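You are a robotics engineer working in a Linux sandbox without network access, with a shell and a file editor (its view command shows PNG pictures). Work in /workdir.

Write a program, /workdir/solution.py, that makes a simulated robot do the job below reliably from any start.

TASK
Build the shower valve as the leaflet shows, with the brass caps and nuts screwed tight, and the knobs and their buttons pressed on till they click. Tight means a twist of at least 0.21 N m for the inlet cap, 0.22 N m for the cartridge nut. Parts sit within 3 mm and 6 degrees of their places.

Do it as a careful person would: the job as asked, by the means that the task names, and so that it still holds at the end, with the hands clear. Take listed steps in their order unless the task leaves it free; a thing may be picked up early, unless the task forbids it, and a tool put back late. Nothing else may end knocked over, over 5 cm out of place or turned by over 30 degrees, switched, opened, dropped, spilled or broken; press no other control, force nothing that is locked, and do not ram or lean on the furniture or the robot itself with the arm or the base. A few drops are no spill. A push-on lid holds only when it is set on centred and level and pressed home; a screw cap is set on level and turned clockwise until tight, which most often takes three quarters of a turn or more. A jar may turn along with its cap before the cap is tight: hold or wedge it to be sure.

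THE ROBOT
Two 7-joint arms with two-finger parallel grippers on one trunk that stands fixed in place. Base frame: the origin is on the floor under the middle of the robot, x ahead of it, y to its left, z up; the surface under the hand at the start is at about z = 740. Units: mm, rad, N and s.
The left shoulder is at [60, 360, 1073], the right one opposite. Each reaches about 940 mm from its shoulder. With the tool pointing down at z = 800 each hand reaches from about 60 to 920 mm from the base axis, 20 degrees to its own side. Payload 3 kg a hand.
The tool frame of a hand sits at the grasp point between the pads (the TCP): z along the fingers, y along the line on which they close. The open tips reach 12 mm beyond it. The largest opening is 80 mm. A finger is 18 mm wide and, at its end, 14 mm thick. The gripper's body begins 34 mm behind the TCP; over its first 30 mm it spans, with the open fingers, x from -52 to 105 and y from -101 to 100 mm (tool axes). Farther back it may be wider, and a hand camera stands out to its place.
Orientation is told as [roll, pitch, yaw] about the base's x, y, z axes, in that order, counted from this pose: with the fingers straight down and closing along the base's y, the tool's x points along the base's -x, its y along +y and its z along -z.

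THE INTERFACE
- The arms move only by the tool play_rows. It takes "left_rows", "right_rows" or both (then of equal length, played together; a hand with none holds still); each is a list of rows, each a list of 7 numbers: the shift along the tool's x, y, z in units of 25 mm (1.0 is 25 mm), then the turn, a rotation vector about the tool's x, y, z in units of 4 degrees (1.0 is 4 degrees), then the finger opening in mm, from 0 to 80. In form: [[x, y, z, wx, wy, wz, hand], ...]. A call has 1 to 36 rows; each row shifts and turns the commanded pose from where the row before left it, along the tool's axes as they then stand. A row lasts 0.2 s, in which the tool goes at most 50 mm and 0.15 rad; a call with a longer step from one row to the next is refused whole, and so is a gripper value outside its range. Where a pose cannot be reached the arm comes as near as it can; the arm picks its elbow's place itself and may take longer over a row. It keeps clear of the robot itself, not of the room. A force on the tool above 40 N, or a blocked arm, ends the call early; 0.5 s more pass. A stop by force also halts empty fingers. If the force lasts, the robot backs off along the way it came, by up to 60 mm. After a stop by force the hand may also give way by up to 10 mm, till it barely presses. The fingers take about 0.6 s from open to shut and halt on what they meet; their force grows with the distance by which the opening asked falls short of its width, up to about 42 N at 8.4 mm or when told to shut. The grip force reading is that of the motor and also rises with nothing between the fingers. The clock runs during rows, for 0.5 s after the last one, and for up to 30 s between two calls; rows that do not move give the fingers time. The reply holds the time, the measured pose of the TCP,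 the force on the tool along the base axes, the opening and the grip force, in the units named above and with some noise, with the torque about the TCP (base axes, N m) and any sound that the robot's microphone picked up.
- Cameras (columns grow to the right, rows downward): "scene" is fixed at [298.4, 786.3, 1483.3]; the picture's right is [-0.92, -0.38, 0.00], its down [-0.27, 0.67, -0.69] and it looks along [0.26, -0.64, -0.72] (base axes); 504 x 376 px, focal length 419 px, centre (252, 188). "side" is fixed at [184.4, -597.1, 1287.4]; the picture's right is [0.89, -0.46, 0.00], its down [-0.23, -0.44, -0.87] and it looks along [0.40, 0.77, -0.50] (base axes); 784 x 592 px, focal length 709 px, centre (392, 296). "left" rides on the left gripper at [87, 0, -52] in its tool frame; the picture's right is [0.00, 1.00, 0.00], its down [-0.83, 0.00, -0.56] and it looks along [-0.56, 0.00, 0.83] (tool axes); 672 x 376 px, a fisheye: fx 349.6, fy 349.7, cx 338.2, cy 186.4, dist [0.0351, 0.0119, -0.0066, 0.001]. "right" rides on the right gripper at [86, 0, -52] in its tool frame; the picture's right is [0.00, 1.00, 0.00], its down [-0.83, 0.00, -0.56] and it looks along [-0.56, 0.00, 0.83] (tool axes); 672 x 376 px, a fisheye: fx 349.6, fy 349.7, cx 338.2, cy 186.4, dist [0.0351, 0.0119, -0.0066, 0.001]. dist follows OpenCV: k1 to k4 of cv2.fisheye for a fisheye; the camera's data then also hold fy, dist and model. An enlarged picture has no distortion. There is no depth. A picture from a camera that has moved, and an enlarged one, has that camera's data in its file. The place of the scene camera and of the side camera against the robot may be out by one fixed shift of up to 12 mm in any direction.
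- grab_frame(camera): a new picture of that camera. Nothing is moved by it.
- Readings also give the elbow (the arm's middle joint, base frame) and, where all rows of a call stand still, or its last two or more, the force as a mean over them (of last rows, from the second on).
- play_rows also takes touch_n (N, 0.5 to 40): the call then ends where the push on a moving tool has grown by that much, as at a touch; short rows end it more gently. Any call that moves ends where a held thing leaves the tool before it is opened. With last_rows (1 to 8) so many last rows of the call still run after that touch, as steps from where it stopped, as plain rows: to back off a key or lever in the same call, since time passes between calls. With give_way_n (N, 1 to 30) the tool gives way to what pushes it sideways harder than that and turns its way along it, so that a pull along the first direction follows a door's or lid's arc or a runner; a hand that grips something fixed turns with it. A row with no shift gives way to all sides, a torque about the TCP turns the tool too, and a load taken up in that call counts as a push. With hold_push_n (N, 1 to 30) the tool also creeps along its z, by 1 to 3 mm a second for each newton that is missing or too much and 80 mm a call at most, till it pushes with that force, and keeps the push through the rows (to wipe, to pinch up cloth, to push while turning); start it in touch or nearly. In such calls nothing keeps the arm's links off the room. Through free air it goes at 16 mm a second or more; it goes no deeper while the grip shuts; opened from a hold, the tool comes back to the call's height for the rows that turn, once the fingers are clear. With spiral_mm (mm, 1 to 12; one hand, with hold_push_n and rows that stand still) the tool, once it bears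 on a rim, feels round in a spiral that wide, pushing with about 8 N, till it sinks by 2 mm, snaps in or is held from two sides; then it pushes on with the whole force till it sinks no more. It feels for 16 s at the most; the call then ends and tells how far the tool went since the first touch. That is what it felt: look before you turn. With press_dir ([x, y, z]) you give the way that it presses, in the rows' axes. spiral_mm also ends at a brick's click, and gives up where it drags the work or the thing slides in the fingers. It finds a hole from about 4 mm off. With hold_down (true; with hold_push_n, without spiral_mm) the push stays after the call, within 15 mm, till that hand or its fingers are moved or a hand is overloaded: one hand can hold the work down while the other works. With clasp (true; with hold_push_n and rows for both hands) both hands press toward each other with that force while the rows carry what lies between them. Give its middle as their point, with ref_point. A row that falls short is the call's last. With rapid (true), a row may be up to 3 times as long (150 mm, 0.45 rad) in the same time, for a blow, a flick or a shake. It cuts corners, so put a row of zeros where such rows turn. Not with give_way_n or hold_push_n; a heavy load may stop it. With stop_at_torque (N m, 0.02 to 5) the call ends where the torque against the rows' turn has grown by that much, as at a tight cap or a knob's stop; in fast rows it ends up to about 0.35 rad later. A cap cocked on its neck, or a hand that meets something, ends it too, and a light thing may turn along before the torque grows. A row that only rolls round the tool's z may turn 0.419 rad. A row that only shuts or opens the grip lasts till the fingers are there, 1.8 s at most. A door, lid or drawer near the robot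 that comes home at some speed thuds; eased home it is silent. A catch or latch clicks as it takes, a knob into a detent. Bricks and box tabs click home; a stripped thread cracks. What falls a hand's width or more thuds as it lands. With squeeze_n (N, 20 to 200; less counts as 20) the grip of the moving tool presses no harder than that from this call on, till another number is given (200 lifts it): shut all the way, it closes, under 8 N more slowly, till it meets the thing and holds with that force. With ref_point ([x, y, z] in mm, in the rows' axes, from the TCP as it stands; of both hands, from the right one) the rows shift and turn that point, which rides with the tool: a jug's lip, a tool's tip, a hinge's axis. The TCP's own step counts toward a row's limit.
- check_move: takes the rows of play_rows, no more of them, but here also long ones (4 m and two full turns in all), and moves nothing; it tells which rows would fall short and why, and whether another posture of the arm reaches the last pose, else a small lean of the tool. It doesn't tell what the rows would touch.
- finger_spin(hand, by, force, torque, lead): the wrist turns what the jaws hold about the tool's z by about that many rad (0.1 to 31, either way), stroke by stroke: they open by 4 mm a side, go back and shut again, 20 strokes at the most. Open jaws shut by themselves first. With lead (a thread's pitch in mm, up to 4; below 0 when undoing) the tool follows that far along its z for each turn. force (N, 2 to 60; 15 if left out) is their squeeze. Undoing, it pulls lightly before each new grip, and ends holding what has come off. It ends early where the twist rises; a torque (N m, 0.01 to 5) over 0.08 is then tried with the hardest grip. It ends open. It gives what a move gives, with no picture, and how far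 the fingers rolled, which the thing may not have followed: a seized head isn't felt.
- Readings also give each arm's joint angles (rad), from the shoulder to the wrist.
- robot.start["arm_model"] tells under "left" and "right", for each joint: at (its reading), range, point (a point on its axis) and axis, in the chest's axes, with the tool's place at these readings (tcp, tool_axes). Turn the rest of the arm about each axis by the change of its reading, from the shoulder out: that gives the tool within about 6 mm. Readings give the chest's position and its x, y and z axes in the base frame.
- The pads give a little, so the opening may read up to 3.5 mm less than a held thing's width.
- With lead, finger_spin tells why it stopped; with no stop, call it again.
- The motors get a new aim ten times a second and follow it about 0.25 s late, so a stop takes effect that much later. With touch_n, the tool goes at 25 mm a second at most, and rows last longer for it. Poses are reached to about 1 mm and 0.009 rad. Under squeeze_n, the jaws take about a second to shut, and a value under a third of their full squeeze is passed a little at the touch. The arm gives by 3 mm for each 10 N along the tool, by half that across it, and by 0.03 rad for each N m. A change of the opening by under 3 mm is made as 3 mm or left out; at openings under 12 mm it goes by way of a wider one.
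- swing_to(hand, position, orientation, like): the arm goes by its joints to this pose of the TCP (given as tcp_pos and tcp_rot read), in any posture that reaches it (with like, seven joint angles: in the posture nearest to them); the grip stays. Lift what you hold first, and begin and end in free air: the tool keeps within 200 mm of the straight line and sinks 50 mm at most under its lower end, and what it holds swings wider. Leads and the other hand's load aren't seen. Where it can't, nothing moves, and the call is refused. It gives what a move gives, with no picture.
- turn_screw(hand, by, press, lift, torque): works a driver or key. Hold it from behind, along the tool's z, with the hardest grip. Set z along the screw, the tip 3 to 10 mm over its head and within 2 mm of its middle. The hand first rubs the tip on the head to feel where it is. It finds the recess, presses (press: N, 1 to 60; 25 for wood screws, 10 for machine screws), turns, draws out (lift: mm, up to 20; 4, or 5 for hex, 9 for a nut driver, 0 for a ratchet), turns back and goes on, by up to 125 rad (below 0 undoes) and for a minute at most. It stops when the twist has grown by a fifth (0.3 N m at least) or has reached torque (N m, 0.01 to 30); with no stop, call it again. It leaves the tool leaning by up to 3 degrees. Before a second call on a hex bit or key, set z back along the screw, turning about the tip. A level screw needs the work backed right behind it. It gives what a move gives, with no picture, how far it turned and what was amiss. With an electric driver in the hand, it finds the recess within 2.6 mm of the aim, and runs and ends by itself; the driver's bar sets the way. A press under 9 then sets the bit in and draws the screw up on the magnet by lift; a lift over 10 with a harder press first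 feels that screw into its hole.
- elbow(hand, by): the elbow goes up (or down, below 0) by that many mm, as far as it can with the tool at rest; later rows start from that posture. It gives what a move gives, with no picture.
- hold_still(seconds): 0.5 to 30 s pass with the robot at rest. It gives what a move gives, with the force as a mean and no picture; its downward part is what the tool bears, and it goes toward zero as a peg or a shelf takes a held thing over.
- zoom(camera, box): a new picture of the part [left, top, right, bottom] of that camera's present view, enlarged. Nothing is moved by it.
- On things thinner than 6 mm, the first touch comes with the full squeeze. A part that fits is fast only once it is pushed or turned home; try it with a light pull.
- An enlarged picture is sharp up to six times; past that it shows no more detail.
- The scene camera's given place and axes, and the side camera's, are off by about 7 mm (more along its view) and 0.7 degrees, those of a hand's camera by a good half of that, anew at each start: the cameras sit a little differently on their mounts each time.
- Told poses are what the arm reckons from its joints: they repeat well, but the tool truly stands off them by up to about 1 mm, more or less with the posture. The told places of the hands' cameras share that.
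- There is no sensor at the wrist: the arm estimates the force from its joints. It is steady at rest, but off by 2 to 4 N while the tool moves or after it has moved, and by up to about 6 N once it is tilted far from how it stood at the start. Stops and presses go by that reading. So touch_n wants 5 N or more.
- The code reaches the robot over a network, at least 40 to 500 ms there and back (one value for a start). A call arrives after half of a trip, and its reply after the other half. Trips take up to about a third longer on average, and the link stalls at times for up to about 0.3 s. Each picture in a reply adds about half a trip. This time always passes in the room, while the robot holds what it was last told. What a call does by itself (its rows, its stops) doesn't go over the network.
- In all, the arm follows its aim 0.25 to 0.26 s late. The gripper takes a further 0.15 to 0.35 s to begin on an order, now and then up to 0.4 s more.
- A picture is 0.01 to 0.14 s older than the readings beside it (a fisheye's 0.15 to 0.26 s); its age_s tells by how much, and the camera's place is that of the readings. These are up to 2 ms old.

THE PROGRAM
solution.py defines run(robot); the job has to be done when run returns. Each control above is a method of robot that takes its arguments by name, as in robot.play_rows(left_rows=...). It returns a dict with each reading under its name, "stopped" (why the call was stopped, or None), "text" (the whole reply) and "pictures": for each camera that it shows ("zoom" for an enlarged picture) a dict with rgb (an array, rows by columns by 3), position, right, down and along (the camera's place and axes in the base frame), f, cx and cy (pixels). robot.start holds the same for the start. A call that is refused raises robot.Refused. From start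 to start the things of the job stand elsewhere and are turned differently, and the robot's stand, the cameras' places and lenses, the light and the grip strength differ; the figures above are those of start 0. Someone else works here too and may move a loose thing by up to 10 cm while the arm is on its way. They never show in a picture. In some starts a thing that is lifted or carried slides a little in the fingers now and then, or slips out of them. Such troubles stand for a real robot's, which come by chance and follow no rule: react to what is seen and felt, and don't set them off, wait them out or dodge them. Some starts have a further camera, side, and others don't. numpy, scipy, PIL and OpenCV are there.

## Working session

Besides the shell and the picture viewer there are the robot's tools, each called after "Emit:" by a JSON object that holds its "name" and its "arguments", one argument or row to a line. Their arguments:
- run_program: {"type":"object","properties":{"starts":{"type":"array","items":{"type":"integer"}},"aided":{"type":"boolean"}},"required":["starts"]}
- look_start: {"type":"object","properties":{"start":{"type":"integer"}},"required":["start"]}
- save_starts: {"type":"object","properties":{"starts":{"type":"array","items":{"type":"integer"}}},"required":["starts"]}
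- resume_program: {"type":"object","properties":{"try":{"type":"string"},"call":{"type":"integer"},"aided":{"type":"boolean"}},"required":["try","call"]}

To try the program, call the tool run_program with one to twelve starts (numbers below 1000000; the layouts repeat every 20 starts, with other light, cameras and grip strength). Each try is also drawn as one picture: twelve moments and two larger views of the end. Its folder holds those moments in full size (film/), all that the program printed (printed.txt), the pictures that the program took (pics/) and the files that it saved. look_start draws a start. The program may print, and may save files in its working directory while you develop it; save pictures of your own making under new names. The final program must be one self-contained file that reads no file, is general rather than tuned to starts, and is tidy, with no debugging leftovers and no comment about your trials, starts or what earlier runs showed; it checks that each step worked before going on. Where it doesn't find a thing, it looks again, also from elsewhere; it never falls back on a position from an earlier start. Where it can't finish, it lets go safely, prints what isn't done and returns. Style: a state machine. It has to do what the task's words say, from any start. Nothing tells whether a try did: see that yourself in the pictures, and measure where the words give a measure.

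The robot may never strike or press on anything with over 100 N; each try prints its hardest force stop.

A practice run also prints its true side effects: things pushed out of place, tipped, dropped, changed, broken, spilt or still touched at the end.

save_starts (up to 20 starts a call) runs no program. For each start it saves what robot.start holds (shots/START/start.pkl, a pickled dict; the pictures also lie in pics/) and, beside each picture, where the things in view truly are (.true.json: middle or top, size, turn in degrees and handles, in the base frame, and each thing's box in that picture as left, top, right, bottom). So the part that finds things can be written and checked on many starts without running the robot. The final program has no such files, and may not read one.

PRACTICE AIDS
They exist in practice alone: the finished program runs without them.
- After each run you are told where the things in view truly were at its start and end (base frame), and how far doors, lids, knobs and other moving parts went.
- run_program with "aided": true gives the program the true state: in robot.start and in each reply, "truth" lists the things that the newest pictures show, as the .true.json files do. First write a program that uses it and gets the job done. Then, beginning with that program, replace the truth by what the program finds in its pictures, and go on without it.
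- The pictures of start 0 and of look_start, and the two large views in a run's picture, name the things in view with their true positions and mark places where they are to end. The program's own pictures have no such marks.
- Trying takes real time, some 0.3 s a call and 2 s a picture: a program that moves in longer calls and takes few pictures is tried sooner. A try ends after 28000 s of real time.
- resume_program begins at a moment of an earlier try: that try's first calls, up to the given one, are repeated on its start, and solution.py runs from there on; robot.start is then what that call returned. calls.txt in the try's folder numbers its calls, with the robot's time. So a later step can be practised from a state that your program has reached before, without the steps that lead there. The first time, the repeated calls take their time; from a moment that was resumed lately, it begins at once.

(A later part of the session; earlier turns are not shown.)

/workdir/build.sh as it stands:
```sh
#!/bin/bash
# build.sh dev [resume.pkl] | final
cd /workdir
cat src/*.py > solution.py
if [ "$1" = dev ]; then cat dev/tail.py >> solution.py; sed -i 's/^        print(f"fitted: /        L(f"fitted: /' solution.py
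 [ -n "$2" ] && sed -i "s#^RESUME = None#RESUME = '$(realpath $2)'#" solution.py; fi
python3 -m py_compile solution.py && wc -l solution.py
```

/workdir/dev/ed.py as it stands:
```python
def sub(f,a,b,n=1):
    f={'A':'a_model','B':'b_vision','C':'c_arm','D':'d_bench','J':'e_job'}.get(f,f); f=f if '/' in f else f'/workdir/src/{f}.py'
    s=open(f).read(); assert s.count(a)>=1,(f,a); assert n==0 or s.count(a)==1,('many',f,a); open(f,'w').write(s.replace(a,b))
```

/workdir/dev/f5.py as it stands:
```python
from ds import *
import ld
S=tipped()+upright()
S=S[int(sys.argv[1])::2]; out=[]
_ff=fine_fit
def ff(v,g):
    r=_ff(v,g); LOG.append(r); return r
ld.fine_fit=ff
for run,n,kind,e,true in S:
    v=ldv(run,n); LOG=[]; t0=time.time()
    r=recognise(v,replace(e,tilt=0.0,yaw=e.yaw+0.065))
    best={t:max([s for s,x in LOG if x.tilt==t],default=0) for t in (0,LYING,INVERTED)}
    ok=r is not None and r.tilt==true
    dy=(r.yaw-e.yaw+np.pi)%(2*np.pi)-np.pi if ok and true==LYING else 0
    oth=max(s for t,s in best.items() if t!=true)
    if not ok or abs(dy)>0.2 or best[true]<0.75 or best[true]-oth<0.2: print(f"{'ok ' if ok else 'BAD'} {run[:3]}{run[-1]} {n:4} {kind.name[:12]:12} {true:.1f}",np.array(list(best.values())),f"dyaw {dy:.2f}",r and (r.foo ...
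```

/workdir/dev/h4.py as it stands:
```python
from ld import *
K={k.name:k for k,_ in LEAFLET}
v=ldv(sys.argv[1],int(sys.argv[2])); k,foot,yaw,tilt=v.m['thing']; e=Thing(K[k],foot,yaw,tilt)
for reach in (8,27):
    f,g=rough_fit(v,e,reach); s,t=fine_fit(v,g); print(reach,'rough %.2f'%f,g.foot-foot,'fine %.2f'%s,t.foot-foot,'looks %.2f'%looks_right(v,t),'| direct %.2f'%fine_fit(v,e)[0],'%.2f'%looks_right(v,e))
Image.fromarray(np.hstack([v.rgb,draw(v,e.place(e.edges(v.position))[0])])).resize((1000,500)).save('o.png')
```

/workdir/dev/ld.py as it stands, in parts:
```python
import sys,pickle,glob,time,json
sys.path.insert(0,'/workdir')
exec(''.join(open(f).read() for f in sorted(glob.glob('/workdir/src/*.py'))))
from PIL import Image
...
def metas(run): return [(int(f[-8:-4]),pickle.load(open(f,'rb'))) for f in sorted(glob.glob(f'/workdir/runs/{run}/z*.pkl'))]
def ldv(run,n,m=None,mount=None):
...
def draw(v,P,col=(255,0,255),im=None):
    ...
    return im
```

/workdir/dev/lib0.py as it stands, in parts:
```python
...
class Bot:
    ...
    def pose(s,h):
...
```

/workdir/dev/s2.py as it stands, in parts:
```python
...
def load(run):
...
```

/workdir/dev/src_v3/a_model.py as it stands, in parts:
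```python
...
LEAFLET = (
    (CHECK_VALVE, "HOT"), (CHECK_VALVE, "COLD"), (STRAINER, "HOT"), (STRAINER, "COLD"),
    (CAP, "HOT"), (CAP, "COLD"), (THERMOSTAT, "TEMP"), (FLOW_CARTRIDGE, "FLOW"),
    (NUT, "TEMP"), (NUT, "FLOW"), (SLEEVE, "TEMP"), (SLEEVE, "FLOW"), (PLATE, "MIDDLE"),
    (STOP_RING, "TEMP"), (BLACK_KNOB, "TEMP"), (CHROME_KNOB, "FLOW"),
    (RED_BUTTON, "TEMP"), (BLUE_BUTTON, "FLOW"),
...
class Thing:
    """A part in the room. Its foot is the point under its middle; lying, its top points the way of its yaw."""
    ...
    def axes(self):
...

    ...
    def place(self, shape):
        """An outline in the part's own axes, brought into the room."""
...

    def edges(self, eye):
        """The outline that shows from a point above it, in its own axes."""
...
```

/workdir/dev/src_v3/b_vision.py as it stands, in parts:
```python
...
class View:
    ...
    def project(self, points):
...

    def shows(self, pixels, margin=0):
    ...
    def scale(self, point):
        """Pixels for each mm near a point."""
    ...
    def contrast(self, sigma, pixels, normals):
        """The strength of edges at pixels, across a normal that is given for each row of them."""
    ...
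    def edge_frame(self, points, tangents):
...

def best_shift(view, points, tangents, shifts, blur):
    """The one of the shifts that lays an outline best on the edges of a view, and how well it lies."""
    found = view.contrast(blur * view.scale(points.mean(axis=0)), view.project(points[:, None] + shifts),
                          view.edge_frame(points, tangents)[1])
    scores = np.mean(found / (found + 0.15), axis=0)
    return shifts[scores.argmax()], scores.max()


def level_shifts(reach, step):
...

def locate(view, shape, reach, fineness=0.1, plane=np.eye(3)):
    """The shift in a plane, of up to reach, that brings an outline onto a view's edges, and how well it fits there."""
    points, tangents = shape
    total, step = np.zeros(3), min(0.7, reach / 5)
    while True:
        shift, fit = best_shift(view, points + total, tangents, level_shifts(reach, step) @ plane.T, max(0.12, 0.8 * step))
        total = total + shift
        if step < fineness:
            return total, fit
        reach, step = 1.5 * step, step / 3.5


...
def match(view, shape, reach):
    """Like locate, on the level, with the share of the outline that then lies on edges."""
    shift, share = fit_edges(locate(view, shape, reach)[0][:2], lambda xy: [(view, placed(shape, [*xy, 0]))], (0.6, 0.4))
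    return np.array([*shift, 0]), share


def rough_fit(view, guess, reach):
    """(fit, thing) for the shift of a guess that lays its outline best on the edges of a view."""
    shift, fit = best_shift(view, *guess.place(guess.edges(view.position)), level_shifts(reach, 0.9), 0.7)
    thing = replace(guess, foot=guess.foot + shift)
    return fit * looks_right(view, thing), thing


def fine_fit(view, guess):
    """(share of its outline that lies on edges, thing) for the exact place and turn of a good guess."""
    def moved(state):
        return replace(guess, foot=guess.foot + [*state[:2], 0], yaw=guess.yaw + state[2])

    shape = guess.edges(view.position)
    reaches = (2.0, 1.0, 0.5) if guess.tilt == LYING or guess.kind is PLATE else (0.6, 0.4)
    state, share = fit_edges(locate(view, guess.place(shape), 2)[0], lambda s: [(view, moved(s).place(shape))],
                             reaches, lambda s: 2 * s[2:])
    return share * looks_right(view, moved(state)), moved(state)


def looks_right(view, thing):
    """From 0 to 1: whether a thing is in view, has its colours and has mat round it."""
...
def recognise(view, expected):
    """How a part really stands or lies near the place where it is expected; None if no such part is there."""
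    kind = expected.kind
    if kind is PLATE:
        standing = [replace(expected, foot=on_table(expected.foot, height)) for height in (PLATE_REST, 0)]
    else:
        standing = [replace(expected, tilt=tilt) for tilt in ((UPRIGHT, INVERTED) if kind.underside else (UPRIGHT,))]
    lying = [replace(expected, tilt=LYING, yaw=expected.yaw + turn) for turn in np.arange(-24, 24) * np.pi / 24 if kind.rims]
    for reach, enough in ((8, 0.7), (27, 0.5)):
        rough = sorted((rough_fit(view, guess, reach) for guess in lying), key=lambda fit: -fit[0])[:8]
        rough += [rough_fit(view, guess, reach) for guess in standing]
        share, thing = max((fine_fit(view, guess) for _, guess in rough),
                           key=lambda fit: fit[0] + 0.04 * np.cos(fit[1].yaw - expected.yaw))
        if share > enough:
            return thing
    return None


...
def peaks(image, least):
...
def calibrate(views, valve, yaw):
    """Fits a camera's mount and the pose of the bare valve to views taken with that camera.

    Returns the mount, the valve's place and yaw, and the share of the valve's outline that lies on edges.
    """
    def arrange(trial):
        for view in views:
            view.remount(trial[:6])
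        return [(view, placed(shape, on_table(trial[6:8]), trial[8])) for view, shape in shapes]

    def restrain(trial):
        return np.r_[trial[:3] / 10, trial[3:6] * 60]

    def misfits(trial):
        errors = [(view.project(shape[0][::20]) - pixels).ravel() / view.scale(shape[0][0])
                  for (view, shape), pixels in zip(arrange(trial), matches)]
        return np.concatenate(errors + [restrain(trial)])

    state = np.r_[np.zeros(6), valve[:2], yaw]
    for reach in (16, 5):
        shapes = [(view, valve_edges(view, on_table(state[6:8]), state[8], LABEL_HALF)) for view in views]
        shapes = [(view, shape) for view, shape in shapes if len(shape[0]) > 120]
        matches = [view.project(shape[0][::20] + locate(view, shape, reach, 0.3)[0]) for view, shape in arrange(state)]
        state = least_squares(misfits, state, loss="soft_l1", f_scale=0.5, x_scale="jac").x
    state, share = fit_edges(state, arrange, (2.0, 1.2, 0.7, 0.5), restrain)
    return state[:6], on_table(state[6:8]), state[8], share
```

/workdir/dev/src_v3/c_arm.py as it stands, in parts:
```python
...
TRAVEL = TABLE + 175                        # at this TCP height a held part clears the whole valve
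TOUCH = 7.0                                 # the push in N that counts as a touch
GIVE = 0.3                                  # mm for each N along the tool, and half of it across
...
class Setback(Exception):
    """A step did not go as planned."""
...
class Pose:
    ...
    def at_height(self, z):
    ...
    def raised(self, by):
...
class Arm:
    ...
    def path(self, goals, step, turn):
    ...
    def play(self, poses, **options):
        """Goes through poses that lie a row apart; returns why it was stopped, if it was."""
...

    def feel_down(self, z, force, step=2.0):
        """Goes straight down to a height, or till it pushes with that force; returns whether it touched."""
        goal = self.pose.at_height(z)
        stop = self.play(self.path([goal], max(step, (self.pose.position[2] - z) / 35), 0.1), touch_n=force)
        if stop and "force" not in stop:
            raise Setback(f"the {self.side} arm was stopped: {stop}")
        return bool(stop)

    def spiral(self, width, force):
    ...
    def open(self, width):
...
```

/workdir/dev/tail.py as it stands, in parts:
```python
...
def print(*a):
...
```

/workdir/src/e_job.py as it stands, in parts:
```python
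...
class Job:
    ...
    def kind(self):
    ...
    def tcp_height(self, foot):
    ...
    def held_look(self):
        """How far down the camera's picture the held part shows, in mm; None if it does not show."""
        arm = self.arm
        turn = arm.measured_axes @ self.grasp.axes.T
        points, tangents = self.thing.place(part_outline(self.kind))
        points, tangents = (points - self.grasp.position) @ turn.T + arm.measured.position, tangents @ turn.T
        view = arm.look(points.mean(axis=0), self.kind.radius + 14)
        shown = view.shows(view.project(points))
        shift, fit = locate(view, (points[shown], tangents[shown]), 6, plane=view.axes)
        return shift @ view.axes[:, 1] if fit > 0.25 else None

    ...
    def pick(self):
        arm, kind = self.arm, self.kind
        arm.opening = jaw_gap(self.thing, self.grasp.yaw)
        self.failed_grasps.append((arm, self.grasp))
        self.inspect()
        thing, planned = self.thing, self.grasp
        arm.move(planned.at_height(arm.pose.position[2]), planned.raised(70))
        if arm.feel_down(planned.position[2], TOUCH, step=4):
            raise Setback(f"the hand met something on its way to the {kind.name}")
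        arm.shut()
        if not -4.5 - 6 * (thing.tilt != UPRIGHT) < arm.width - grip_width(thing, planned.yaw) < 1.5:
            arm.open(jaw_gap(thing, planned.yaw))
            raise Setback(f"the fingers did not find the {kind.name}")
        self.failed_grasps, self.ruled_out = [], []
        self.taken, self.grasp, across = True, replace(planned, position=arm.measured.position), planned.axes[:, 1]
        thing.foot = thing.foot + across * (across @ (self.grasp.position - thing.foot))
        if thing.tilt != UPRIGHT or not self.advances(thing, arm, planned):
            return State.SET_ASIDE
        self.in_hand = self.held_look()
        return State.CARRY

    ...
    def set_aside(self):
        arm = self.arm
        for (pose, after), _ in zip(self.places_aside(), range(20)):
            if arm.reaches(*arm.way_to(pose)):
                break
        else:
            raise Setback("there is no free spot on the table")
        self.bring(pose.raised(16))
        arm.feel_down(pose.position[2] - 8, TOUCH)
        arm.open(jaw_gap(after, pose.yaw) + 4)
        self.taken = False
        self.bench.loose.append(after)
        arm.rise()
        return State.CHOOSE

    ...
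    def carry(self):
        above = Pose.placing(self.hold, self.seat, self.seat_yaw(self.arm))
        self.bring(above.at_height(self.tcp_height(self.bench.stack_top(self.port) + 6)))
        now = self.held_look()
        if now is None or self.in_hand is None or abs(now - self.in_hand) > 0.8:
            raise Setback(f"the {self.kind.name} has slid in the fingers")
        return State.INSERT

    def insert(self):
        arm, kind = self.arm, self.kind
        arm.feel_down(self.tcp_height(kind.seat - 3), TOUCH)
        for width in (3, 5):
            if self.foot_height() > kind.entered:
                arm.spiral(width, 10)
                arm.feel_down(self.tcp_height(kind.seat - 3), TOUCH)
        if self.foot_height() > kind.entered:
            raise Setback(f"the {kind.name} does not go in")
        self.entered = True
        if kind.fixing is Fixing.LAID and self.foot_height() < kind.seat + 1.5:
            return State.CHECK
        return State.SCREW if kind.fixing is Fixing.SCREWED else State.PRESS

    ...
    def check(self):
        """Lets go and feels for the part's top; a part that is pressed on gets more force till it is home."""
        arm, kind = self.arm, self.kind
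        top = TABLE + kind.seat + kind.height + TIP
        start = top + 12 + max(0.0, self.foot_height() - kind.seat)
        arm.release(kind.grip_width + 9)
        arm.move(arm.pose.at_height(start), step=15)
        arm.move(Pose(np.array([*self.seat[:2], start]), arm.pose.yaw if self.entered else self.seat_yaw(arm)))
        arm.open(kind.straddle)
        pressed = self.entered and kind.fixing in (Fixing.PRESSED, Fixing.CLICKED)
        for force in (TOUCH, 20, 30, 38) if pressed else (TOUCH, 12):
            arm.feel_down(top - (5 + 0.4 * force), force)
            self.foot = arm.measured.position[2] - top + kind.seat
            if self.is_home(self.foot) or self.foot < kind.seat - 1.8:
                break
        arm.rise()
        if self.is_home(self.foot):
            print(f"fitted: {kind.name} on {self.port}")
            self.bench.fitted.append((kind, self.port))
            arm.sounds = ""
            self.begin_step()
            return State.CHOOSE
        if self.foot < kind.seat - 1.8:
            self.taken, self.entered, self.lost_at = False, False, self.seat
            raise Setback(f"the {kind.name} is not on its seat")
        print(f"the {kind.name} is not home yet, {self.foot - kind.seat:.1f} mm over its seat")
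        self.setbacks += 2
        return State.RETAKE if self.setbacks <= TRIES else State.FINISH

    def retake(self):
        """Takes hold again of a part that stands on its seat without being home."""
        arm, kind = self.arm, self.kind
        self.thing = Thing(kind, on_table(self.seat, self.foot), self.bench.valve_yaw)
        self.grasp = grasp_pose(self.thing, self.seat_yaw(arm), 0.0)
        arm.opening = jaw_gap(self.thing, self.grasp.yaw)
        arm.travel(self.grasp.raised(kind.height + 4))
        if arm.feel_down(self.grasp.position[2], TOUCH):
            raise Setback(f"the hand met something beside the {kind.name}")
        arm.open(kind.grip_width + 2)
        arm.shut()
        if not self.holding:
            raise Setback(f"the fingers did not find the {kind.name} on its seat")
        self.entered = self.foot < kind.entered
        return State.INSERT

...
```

View /workdir/dev/o.png

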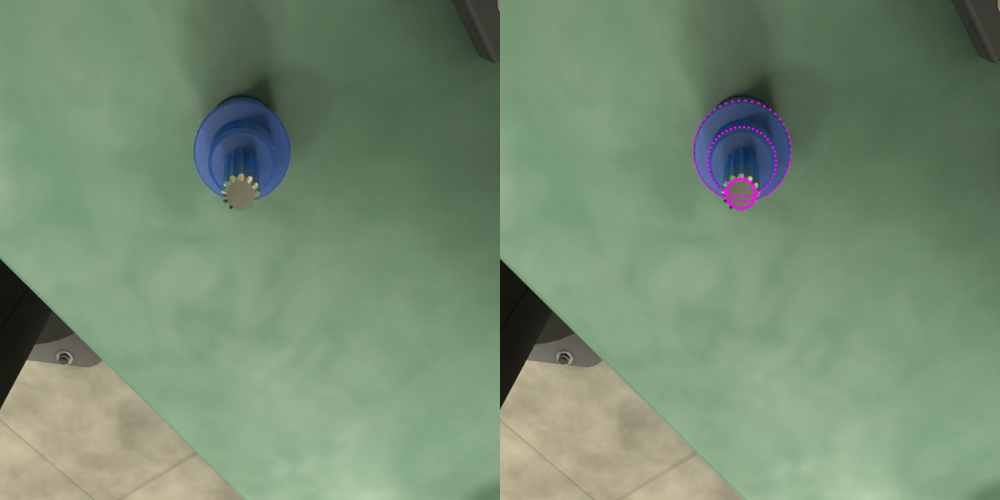

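```bash
cd /workdir && python3 - <<'E'
import sys; sys.path.insert(0,'dev')
from ed import sub
sub('B','''def best_shift(view, points, tangents, shifts, blur):
    """The one of the shifts that lays an outline best on the edges of a view, and how well it lies."""
    found = view.contrast(blur * view.scale(points.mean(axis=0)), view.project(points[:, None] + shifts),
                          view.edge_frame(points, tangents)[1])
    scores = np.mean(found / (found + 0.15), axis=0)
    return shifts[scores.argmax()], scores.max()
''','''def shift_scores(view, points, tangents, shifts, blur):
    """How well an outline lies on the edges of a view, for each of the shifts."""
    found = view.contrast(blur * view.scale(points.mean(axis=0)), view.project(points[:, None] + shifts),
                          view.edge_frame(points, tangents)[1])
    return np.mean(found / (found + 0.15), axis=0)


def best_shift(view, points, tangents, shifts, blur):
    scores = shift_scores(view, points, tangents, shifts, blur)
    return shifts[scores.argmax()], scores.max()
''')
sub('B','''def locate(view, shape, reach, fineness=0.1, plane=np.eye(3)):
    """The shift in a plane, of up to reach, that brings an outline onto a view's edges, and how well it fits there."""''','''def locate(view, shape, reach, fineness=0.1):
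    """The level shift, of up to reach, that brings an outline onto a view's edges."""''')
sub('B','''        shift, fit = best_shift(view, points + total, tangents, level_shifts(reach, step) @ plane.T, max(0.12, 0.8 * step))
        total = total + shift
        if step < fineness:
            return total, fit''','''        total = total + best_shift(view, points + total, tangents, level_shifts(reach, step), max(0.12, 0.8 * step))[0]
        if step < fineness:
            return total''')
sub('B','locate(view, shape, reach)[0][:2]','locate(view, shape, reach)[:2]')
sub('B','locate(view, guess.place(shape), 2)[0]','locate(view, guess.place(shape), 2)')
sub('B','locate(view, shape, reach, 0.3)[0]','locate(view, shape, reach, 0.3)')
sub('B','''    """(fit, thing) for the shift of a guess that lays its outline best on the edges of a view."""
    shift, fit = best_shift(view, *guess.place(guess.edges(view.position)), level_shifts(reach, 0.9), 0.7)
    thing = replace(guess, foot=guess.foot + shift)
    return fit * looks_right(view, thing), thing
''','''    """(fit, thing) for the shift of a guess that agrees best with the edges and the colours of a view."""
    shifts = level_shifts(reach, 0.9)
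    scores = shift_scores(view, *guess.place(guess.edges(view.position)), shifts, 0.7)
    square = scores.reshape(round(np.sqrt(len(scores))), -1)
    best = sorted(peaks(square, -1) @ [len(square), 1], key=lambda i: -scores[i])[:3]
    things = [replace(guess, foot=guess.foot + shifts[i]) for i in best]
    return max(((scores[i] * looks_right(view, thing), thing) for i, thing in zip(best, things)), key=lambda fit: fit[0])
''')
sub('B','''        rough += [rough_fit(view, guess, reach) for guess in standing]
''','''        rough += [rough_fit(view, guess, span) for guess in standing for span in (reach / 3, reach)]
''')
sub('J','''        shown = view.shows(view.project(points))
        shift, fit = locate(view, (points[shown], tangents[shown]), 6, plane=view.axes)
        return shift @ view.axes[:, 1] if fit > 0.25 else None''','''        shown, shifts = view.shows(view.project(points)), level_shifts(6, 0.2)
        shift, fit = best_shift(view, points[shown], tangents[shown], shifts[abs(shifts[:, 0]) < 1.1] @ view.axes.T, 0.2)
        return shift @ view.axes[:, 1] if fit > 0.25 else None''')
sub('J','''        if now is None or self.in_hand is None or abs(now - self.in_hand) > 0.8:
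            raise''','''        if (now is None or self.in_hand is None or abs(now - self.in_hand) > 0.9) and self.setbacks < 4:
            raise''')
sub('C','''    def feel_down(self, z, force, step=2.0):
        """Goes straight down to a height, or till it pushes with that force; returns whether it touched."""
        goal = self.pose.at_height(z)
        stop = self.play(self.path([goal], max(step, (self.pose.position[2] - z) / 35), 0.1), touch_n=force)
        if stop and "force" not in stop:
            raise Setback(f"the {self.side} arm was stopped: {stop}")
        return bool(stop)
''','''    def feel_down(self, z, beyond, force=TOUCH, step=2.0):
        """Goes straight down to a height and a little beyond, or till it pushes with that force.

        Returns whether it touched. As the force is only estimated, an early touch counts once it is felt twice.
        """
        touched = np.inf
        while True:
            way = self.pose.position[2] - z + beyond
            stop = self.play(self.path([self.pose.raised(-way)], max(step, way / 35), 0.1), touch_n=force)
            if stop and "force" not in stop:
                raise Setback(f"the {self.side} arm was stopped: {stop}")
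            if not stop or force > TOUCH or not z + 1.5 < self.measured.position[2] < touched - 1:
                return bool(stop)
            touched = self.measured.position[2]
''')
sub('J','arm.feel_down(planned.position[2], TOUCH, step=4)','arm.feel_down(planned.position[2], 0, step=4)')
sub('J','arm.feel_down(pose.position[2] - 8, TOUCH)','arm.feel_down(pose.position[2], 8)')
sub('J','arm.feel_down(self.tcp_height(kind.seat - 3), TOUCH)','arm.feel_down(self.tcp_height(kind.seat), 3)',0)
sub('J','arm.feel_down(top - (5 + 0.4 * force), force)','arm.feel_down(top, 5 + 0.4 * force, force)')
sub('J','arm.feel_down(self.grasp.position[2], TOUCH)','arm.feel_down(self.grasp.position[2], 0)')
sub('C','TOUCH = 7.0 ','TOUCH = 8.0 ')
E
grep -n "feel_down\|locate(" src/*.py; ./build.sh dev; cd dev; python3 h4.py 041_start45 466; time python3 f5.py 0 | tail -5 | cut -c1-400; python3 f5.py 1 | tail -5 | cut -c1-400
```

```text
src/b_vision.py:123:def locate(view, shape, reach, fineness=0.1):
src/b_vision.py:157:    shift, share = fit_edges(locate(view, shape, reach)[:2], lambda xy: [(view, placed(shape, [*xy, 0]))], (0.6, 0.4))
src/b_vision.py:178:    state, share = fit_edges(locate(view, guess.place(shape), 2), lambda s: [(view, moved(s).place(shape))],
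src/b_vision.py:302:        matches = [view.project(shape[0][::20] + locate(view, shape, reach, 0.3)) for view, shape in arrange(state)]
src/c_arm.py:198:    def feel_down(self, z, beyond, force=TOUCH, step=2.0):
src/e_job.py:339:        if arm.feel_down(planned.position[2], 0, step=4):
src/e_job.py:395:        arm.feel_down(pose.position[2], 8)
src/e_job.py:414:        arm.feel_down(self.tcp_height(kind.seat), 3)
src/e_job.py:418:                arm.feel_down(self.tcp_height(kind.seat), 3)
src/e_job.py:488:            arm.feel_down(top, 5 + 0.4 * force, force)
src/e_job.py:513:        if arm.feel_down(self.grasp.position[2], 0):
1601 solution.py
8 rough 0.58 [0.1 0.1 0. ] fine 0.86 [-0.17 -0.05  0.  ] looks 1.00 | direct 0.87 1.00
27 rough 0.57 [-0. -0.  0.] fine 0.87 [-0.18 -0.05  0.  ] looks 1.00 | direct 0.87 1.00
BAD 0251  281 inlet cap    0.0 [0.29 0.23 0.22] dyaw 0.00 None 1.8s
ok  0303  142 check valve  0.0 [0.86 0.49 0.7 ] dyaw 0.00 [ 0.28 -0.58] 0.5s
ok  0306  141 check valve  0.0 [0.85 0.39 0.74] dyaw 0.00 [ 0.54 -0.26] 0.4s
ok  0307  141 check valve  0.0 [0.88 0.39 0.71] dyaw 0.00 [ 0.47 -0.03] 0.4s
ok  0308  121 check valve  0.0 [0.88 0.4  0.7 ] dyaw 0.00 [-1.24  0.45] 0.4s
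ok  0251  141 check valve  0.0 [0.83 0.34 0.68] dyaw 0.00 [-1.72 -1.61] 0.4s
ok  0303  120 check valve  0.0 [0.88 0.41 0.7 ] dyaw 0.00 [ 0.11 -1.3 ] 0.5s
ok  0306  121 check valve  0.0 [0.9  0.41 0.77] dyaw 0.00 [-0.65  0.22] 0.5s
ok  0307  121 check valve  0.0 [0.93 0.49 0.74] dyaw 0.00 [ 0.82 -0.8 ] 0.4s
ok  0308  143 check valve  0.0 [0.88 0.34 0.75] dyaw 0.00 [-0.31 -0.57] 0.4s
real	0m41.374s
user	0m41.904s
sys	0m0.798s
```

```bash
cd /workdir/dev; (python3 f5.py 0; python3 f5.py 1) > /tmp/f5.txt; grep -c "^ok" /tmp/f5.txt; grep -v "^ok" /tmp/f5.txt | cut -c1-200; python3 h4.py 025_start1 281 2>&1 | tail -2; python3 -c "
import pickle; m=pickle.load(open('/workdir/runs/025_start1/z0281.pkl','rb')); print(m['thing'],[ (t['name'],t['centre']) for t in m['truth'] if 'cap' in t['name']])"
```

```text
19
BAD 0352  215 chrome sleev 1.6 [0.42 0.47 0.38] dyaw 0.00 None 2.3s
BAD 0251  281 inlet cap    0.0 [0.29 0.23 0.22] dyaw 0.00 None 1.8s
                                                         ~~~^^^^^^^^^
KeyError: 'thing'Traceback (most recent call last):
  File "<string>", line 2, in <module>
    import pickle; m=pickle.load(open('/workdir/runs/025_start1/z0281.pkl','rb')); print(m['thing'],[ (t['name'],t['centre']) for t in m['truth'] if 'cap' in t['name']])
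                                                                                         ~^^^^^^^^^
KeyError: 'thing'
```

```bash
cd /workdir/dev; cat > h5.py <<'E'
from ld import *
K={k.name:k for k,_ in LEAFLET}; R=[]
for run in sys.argv[1:]:
    M=metas(run)
    for (n0,m0),(n,m) in zip(M,M[1:]):
        if m['state']!='pick' or m['tcp'][2]<850: continue
        v=ldv(run,n,m); k,foot,yaw,tilt=m['thing']; e=Thing(K[k],foot,yaw,tilt); t0=time.time(); t=recognise(v,e); dt=time.time()-t0
        T=[x for x in m['truth'] if x['name']==k and np.hypot(*(np.array(x['centre'])-foot)[:2])<25]
        if t is None or t.tilt!=tilt: print('BAD',run,n,k,t and t.tilt,T and T[0]['centre']); continue
        R.append((fine_fit(v,t)[0],np.hypot(*(np.array(T[0]['centre'])-t.foot)[:2]) if T else 0,dt,k,run,n))
print(len(R),'lowest share',[(round(float(r[0]),2),r[3][:9]) for r in sorted(R)[:8]]); print('largest error',[(round(float(r[1]),1),r[3][:9]) for r in sorted(R,key=lambda r:-r[1])[:6]],'max time %.1f'%max(r[2] for r in R))
E
python3 h5.py 038_start8 038_start40 038_start41 041_start44 041_start45 041_start47; cd ..
```

```text
128 lowest share [(0.61, 'trim plat'), (0.64, 'trim plat'), (0.68, 'trim plat'), (0.7, 'trim plat'), (0.71, 'trim plat'), (0.73, 'trim plat'), (0.8, 'gauze str'), (0.8, 'gauze str')]
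largest error [(1.6, 'flow cart'), (1.3, 'gauze str'), (1.3, 'thermosta'), (1.2, 'inlet cap'), (1.2, 'flow cart'), (1.2, 'chrome sl')] max time 0.5
```

Emit:
{"name": "run_program", "arguments": {
  "starts": [46,48,49,50],
  "aided": true
}}

```text
start 46: the program ran to its end; ended at 1422 s after 723 calls; force stops 0; side effects: none; picture: runs/042_start46/film.png
truly, at the start (base frame, mm): check valve middle [548.0, 422.0, 750.0], turned -150.0 degrees; gauze strainer middle [395.0, 75.0, 747.0], turned 59.0 degrees; check valve middle [334.0, -203.0, 750.0], turned -100.0 degrees; gauze strainer middle [561.0, -122.0, 747.0], turned 74.0 degrees; thermostat cartridge middle [392.0, -431.0, 772.0], turned -130.0 degrees; chrome sleeve middle [498.0, 488.0, 760.0], turned -138.0 degrees; flow cartridge middle [405.0, 330.0, 772.0], turned 13.0 degrees; chrome sleeve middle [362.0, -66.0, 760.0], turned 46.0 degrees; trim plate middle [615.0, 250.0, 754.0], turned -90.0 degrees; stop ring middle [414.0, -254.0, 745.0], turned -107.0 degrees; inlet cap middle [466.0, 337.0, 753.0], turned -1.0 degrees; inlet cap middle [575.0, -235.0, 753.0], turned 175.0 degrees; cartridge nut middle [383.0, 185.0, 748.0], turned -141.0 degrees; black knob middle [399.0, 10.0, 753.0], turned -7.0 degrees; red knob button middle [384.0, -174.0, 748.0], turned -149.0 degrees; cartridge nut middle [480.0, -205.0, 748.0], turned 49.0 degrees
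truly, at the end (base frame, mm): check valve middle [480.0, 148.0, 790.0], turned -150.0 degrees; gauze strainer middle [480.0, -49.0, 799.0], turned -31.0 degrees; check valve middle [480.0, -49.0, 790.0], turned -100.0 degrees; gauze strainer middle [480.0, 148.0, 799.0], turned 59.0 degrees; thermostat cartridge middle [481.0, 86.0, 804.0], turned -134.0 degrees; chrome sleeve middle [480.0, 13.0, 800.0], turned -138.0 degrees; flow cartridge middle [480.0, 14.0, 804.0], turned 11.0 degrees; chrome sleeve middle [480.0, 86.0, 800.0], turned 73.0 degrees; trim plate middle [480.0, 50.0, 813.0], turned -90.0 degrees; stop ring middle [480.0, 86.0, 825.0], turned -112.0 degrees; inlet cap middle [480.0, -48.0, 796.0], turned 141.0 degrees; inlet cap middle [480.0, 148.0, 796.0], turned -122.0 degrees; cartridge nut middle [480.0, 86.0, 794.0], turned -110.0 degrees; black knob middle [480.0, 86.0, 834.0], turned 8.0 degrees; red knob button middle [480.0, 86.0, 848.0], turned -148.0 degrees; cartridge nut middle [480.0, 14.0, 794.0], turned 85.0 degrees
[146] fitted: check valve on HOT
[165] fitted: check valve on COLD
[184] fitted: gauze strainer on HOT
[203] fitted: gauze strainer on COLD
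[265] fitted: inlet cap on HOT
[277] PICK: the fingers did not find the inlet cap
[346] fitted: inlet cap on COLD
[375] fitted: thermostat cartridge on TEMP
[404] fitted: flow cartridge on FLOW
[465] fitted: cartridge nut on TEMP
[524] fitted: cartridge nut on FLOW
[546] fitted: chrome sleeve on TEMP
[566] fitted: chrome sleeve on FLOW
[585] fitted: trim plate on MIDDLE
[604] fitted: stop ring on TEMP
[643] fitted: black knob on TEMP
[667] fitted: chrome knob on FLOW
[697] fitted: red knob button on TEMP
[721] fitted: blue knob button on FLOW
fitted 18 calls 723 clock 1422.1

start 48: the program ran to its end; ended at 1512 s after 814 calls; force stops 0; side effects: none; picture: runs/042_start48/film.png
truly, at the start (base frame, mm): check valve middle [455.0, -44.0, 750.0], turned -67.0 degrees; gauze strainer middle [656.0, 12.0, 747.0], turned 61.0 degrees; check valve middle [665.0, -256.0, 750.0], turned 132.0 degrees; gauze strainer middle [555.0, -305.0, 747.0], turned 102.0 degrees; thermostat cartridge middle [399.0, -22.0, 772.0], turned 129.0 degrees; chrome sleeve middle [518.0, 173.0, 760.0], turned 14.0 degrees; flow cartridge middle [470.0, 97.0, 772.0], turned 129.0 degrees; chrome sleeve middle [690.0, -121.0, 760.0], turned -27.0 degrees; trim plate middle [715.0, 150.0, 754.0], turned -90.0 degrees; stop ring middle [498.0, -226.0, 745.0], turned -67.0 degrees; inlet cap middle [435.0, 223.0, 753.0], turned -157.0 degrees; inlet cap middle [432.0, -213.0, 753.0], turned -90.0 degrees; cartridge nut middle [595.0, 211.0, 748.0], turned -91.0 degrees; black knob middle [633.0, 403.0, 753.0], turned 11.0 degrees; red knob button middle [766.0, -21.0, 748.0], turned -38.0 degrees; cartridge nut middle [779.0, -264.0, 748.0], turned -73.0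 degrees
truly, at the end (base frame, mm): check valve middle [580.0, -148.0, 790.0], turned -170.0 degrees; gauze strainer middle [581.0, -148.0, 799.0], turned -43.0 degrees; check valve middle [580.0, 49.0, 790.0], turned 131.0 degrees; gauze strainer middle [581.0, 49.0, 799.0], turned 100.0 degrees; thermostat cartridge middle [580.0, -14.0, 804.0], turned 119.0 degrees; chrome sleeve middle [581.0, -86.0, 800.0], turned 2.0 degrees; flow cartridge middle [580.0, -86.0, 804.0], turned 106.0 degrees; chrome sleeve middle [580.0, -14.0, 800.0], turned -87.0 degrees; trim plate middle [581.0, -50.0, 813.0], turned -90.0 degrees; stop ring middle [581.0, -14.0, 825.0], turned -52.0 degrees; inlet cap middle [580.0, -148.0, 796.0], turned -158.0 degrees; inlet cap middle [580.0, 48.0, 796.0], turned -60.0 degrees; cartridge nut middle [580.0, -14.0, 794.0], turned -87.0 degrees; black knob middle [580.0, -14.0, 834.0], turned 11.0 degrees; red knob button middle [580.0, -14.0, 848.0], turned 22.0 degrees; cartridge nut middle [580.0, -86.0, 794.0], turned -7.0 degrees
[148] fitted: check valve on HOT
[168] fitted: check valve on COLD
[188] fitted: gauze strainer on HOT
[207] fitted: gauze strainer on COLD
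[217] PICK: the fingers did not find the inlet cap
[314] fitted: inlet cap on HOT
[386] fitted: inlet cap on COLD
[411] fitted: thermostat cartridge on TEMP
[437] fitted: flow cartridge on FLOW
[498] fitted: cartridge nut on TEMP
[576] fitted: cartridge nut on FLOW
[595] fitted: chrome sleeve on TEMP
[605] CARRY: the right arm was stopped: stopped in row 9 (right hand): the held thing left the tool; the commanded pose is now the measured one
[636] fitted: chrome sleeve on FLOW
[658] fitted: trim plate on MIDDLE
[681] fitted: stop ring on TEMP
[708] fitted: black knob on TEMP
[736] fitted: chrome knob on FLOW
[772] fitted: red knob button on TEMP
[812] fitted: blue knob button on FLOW
fitted 18 calls 814 clock 1512.1

start 49: the program ran to its end; ended at 1607 s after 824 calls; force stops 0; side effects: none; picture: runs/042_start49/film.png
truly, at the start (base frame, mm): check valve middle [494.0, 139.0, 750.0], turned -20.0 degrees; gauze strainer middle [412.0, 119.0, 747.0], turned 168.0 degrees; check valve middle [409.0, -349.0, 750.0], turned -140.0 degrees; gauze strainer middle [445.0, -414.0, 747.0], turned -34.0 degrees; thermostat cartridge middle [733.0, -172.0, 772.0], turned -69.0 degrees; chrome sleeve middle [585.0, 301.0, 760.0], turned 51.0 degrees; flow cartridge middle [474.0, 284.0, 772.0], turned 113.0 degrees; chrome sleeve middle [577.0, -354.0, 760.0], turned 65.0 degrees; trim plate middle [715.0, 200.0, 754.0], turned -90.0 degrees; stop ring middle [640.0, -203.0, 745.0], turned 61.0 degrees; inlet cap middle [550.0, 380.0, 753.0], turned 79.0 degrees; inlet cap middle [515.0, -183.0, 753.0], turned -92.0 degrees; cartridge nut middle [478.0, 36.0, 748.0], turned 171.0 degrees; black knob middle [494.0, 358.0, 753.0], turned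 -175.0 degrees; red knob button middle [502.0, -246.0, 748.0], turned -128.0 degrees; cartridge nut middle [411.0, -30.0, 748.0], turned 34.0 degrees
truly, at the end (base frame, mm): check valve middle [580.0, 98.0, 790.0], turned -65.0 degrees; gauze strainer middle [581.0, 98.0, 799.0], turned -136.0 degrees; check valve middle [581.0, -98.0, 790.0], turned -141.0 degrees; gauze strainer middle [580.0, -98.0, 799.0], turned 44.0 degrees; thermostat cartridge middle [580.0, 36.0, 804.0], turned -70.0 degrees; chrome sleeve middle [581.0, -36.0, 800.0], turned 59.0 degrees; flow cartridge middle [580.0, -36.0, 804.0], turned 122.0 degrees; chrome sleeve middle [580.0, 36.0, 800.0], turned 66.0 degrees; trim plate middle [581.0, -1.0, 813.0], turned -90.0 degrees; stop ring middle [581.0, 36.0, 825.0], turned 65.0 degrees; inlet cap middle [580.0, 98.0, 796.0], turned 94.0 degrees; inlet cap middle [580.0, -98.0, 796.0], turned -68.0 degrees; cartridge nut middle [580.0, 36.0, 794.0], turned -134.0 degrees; black knob middle [580.0, 36.0, 834.0], turned -171.0 degrees; red knob button middle [580.0, 36.0, 848.0], turned -124.0 degrees; cartridge nut middle [580.0, -36.0, 794.0], turned 108.0 degrees
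[148] fitted: check valve on HOT
[173] fitted: check valve on COLD
[185] PICK: the fingers did not find the gauze strainer
[216] fitted: gauze strainer on HOT
[229] CARRY: the right arm was stopped: stopped in row 17 (right hand): the held thing left the tool; the commanded pose is now the measured one
[246] PICK: the gauze strainer has to be taken in another way
[290] fitted: gauze strainer on COLD
[351] fitted: inlet cap on HOT
[417] fitted: inlet cap on COLD
[442] fitted: thermostat cartridge on TEMP
[470] fitted: flow cartridge on FLOW
[529] fitted: cartridge nut on TEMP
[594] fitted: cartridge nut on FLOW
[605] CARRY: the chrome sleeve has slid in the fingers
[617] PICK: the chrome sleeve has to be taken in another way
[640] fitted: chrome sleeve on TEMP
[672] fitted: chrome sleeve on FLOW
[694] fitted: trim plate on MIDDLE
[716] fitted: stop ring on TEMP
[743] fitted: black knob on TEMP
[767] fitted: chrome knob on FLOW
[795] fitted: red knob button on TEMP
[822] fitted: blue knob button on FLOW
fitted 18 calls 824 clock 1607.1

start 50: the program ran to its end; ended at 1296 s after 727 calls; force stops 0; side effects: none; picture: runs/042_start50/film.png
truly, at the start (base frame, mm): check valve middle [444.0, 44.0, 750.0], turned -39.0 degrees; gauze strainer middle [588.0, 193.0, 747.0], turned -50.0 degrees; check valve middle [731.0, -32.0, 750.0], turned 87.0 degrees; gauze strainer middle [460.0, -164.0, 747.0], turned 43.0 degrees; thermostat cartridge middle [642.0, -473.0, 772.0], turned -165.0 degrees; chrome sleeve middle [389.0, 314.0, 760.0], turned -8.0 degrees; flow cartridge middle [444.0, 119.0, 772.0], turned 97.0 degrees; chrome sleeve middle [621.0, -118.0, 760.0], turned 51.0 degrees; trim plate middle [665.0, 200.0, 754.0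], turned -90.0 degrees; stop ring middle [537.0, -257.0, 745.0], turned -82.0 degrees; inlet cap middle [468.0, 372.0, 753.0], turned 27.0 degrees; inlet cap middle [393.0, 59.0, 753.0], turned -62.0 degrees; cartridge nut middle [441.0, 498.0, 748.0], turned -48.0 degrees; black knob middle [541.0, 360.0, 753.0], turned -55.0 degrees; red knob button middle [430.0, -260.0, 748.0], turned -117.0 degrees; cartridge nut middle [699.0, -177.0, 748.0], turned -162.0 degrees
truly, at the end (base frame, mm): check valve middle [530.0, -98.0, 790.0], turned 21.0 degrees; gauze strainer middle [530.0, 98.0, 799.0], turned 8.0 degrees; check valve middle [530.0, 98.0, 790.0], turned 7.0 degrees; gauze strainer middle [530.0, -98.0, 799.0], turned 72.0 degrees; thermostat cartridge middle [530.0, 36.0, 804.0], turned -172.0 degrees; chrome sleeve middle [531.0, -36.0, 800.0], turned -9.0 degrees; flow cartridge middle [531.0, -36.0, 804.0], turned 163.0 degrees; chrome sleeve middle [530.0, 37.0, 800.0], turned -9.0 degrees; trim plate middle [531.0, 0.0, 813.0], turned -90.0 degrees; stop ring middle [530.0, 37.0, 825.0], turned -83.0 degrees; inlet cap middle [530.0, -98.0, 796.0], turned 33.0 degrees; inlet cap middle [530.0, 98.0, 796.0], turned -44.0 degrees; cartridge nut middle [530.0, -36.0, 794.0], turned -45.0 degrees; black knob middle [530.0, 36.0, 834.0], turned -55.0 degrees; red knob button middle [530.0, 36.0, 848.0], turned -118.0 degrees; cartridge nut middle [530.0, 36.0, 794.0], turned -111.0 degrees
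[150] fitted: check valve on HOT
[185] fitted: check valve on COLD
[208] fitted: gauze strainer on HOT
[230] fitted: gauze strainer on COLD
[291] fitted: inlet cap on HOT
[355] fitted: inlet cap on COLD
[384] fitted: thermostat cartridge on TEMP
[409] fitted: flow cartridge on FLOW
[467] fitted: cartridge nut on TEMP
[528] fitted: cartridge nut on FLOW
[550] fitted: chrome sleeve on TEMP
[569] fitted: chrome sleeve on FLOW
[591] fitted: trim plate on MIDDLE
[616] fitted: stop ring on TEMP
[643] fitted: black knob on TEMP
[671] fitted: chrome knob on FLOW
[698] fitted: red knob button on TEMP
[725] fitted: blue knob button on FLOW
fitted 18 calls 727 clock 1296.2
```

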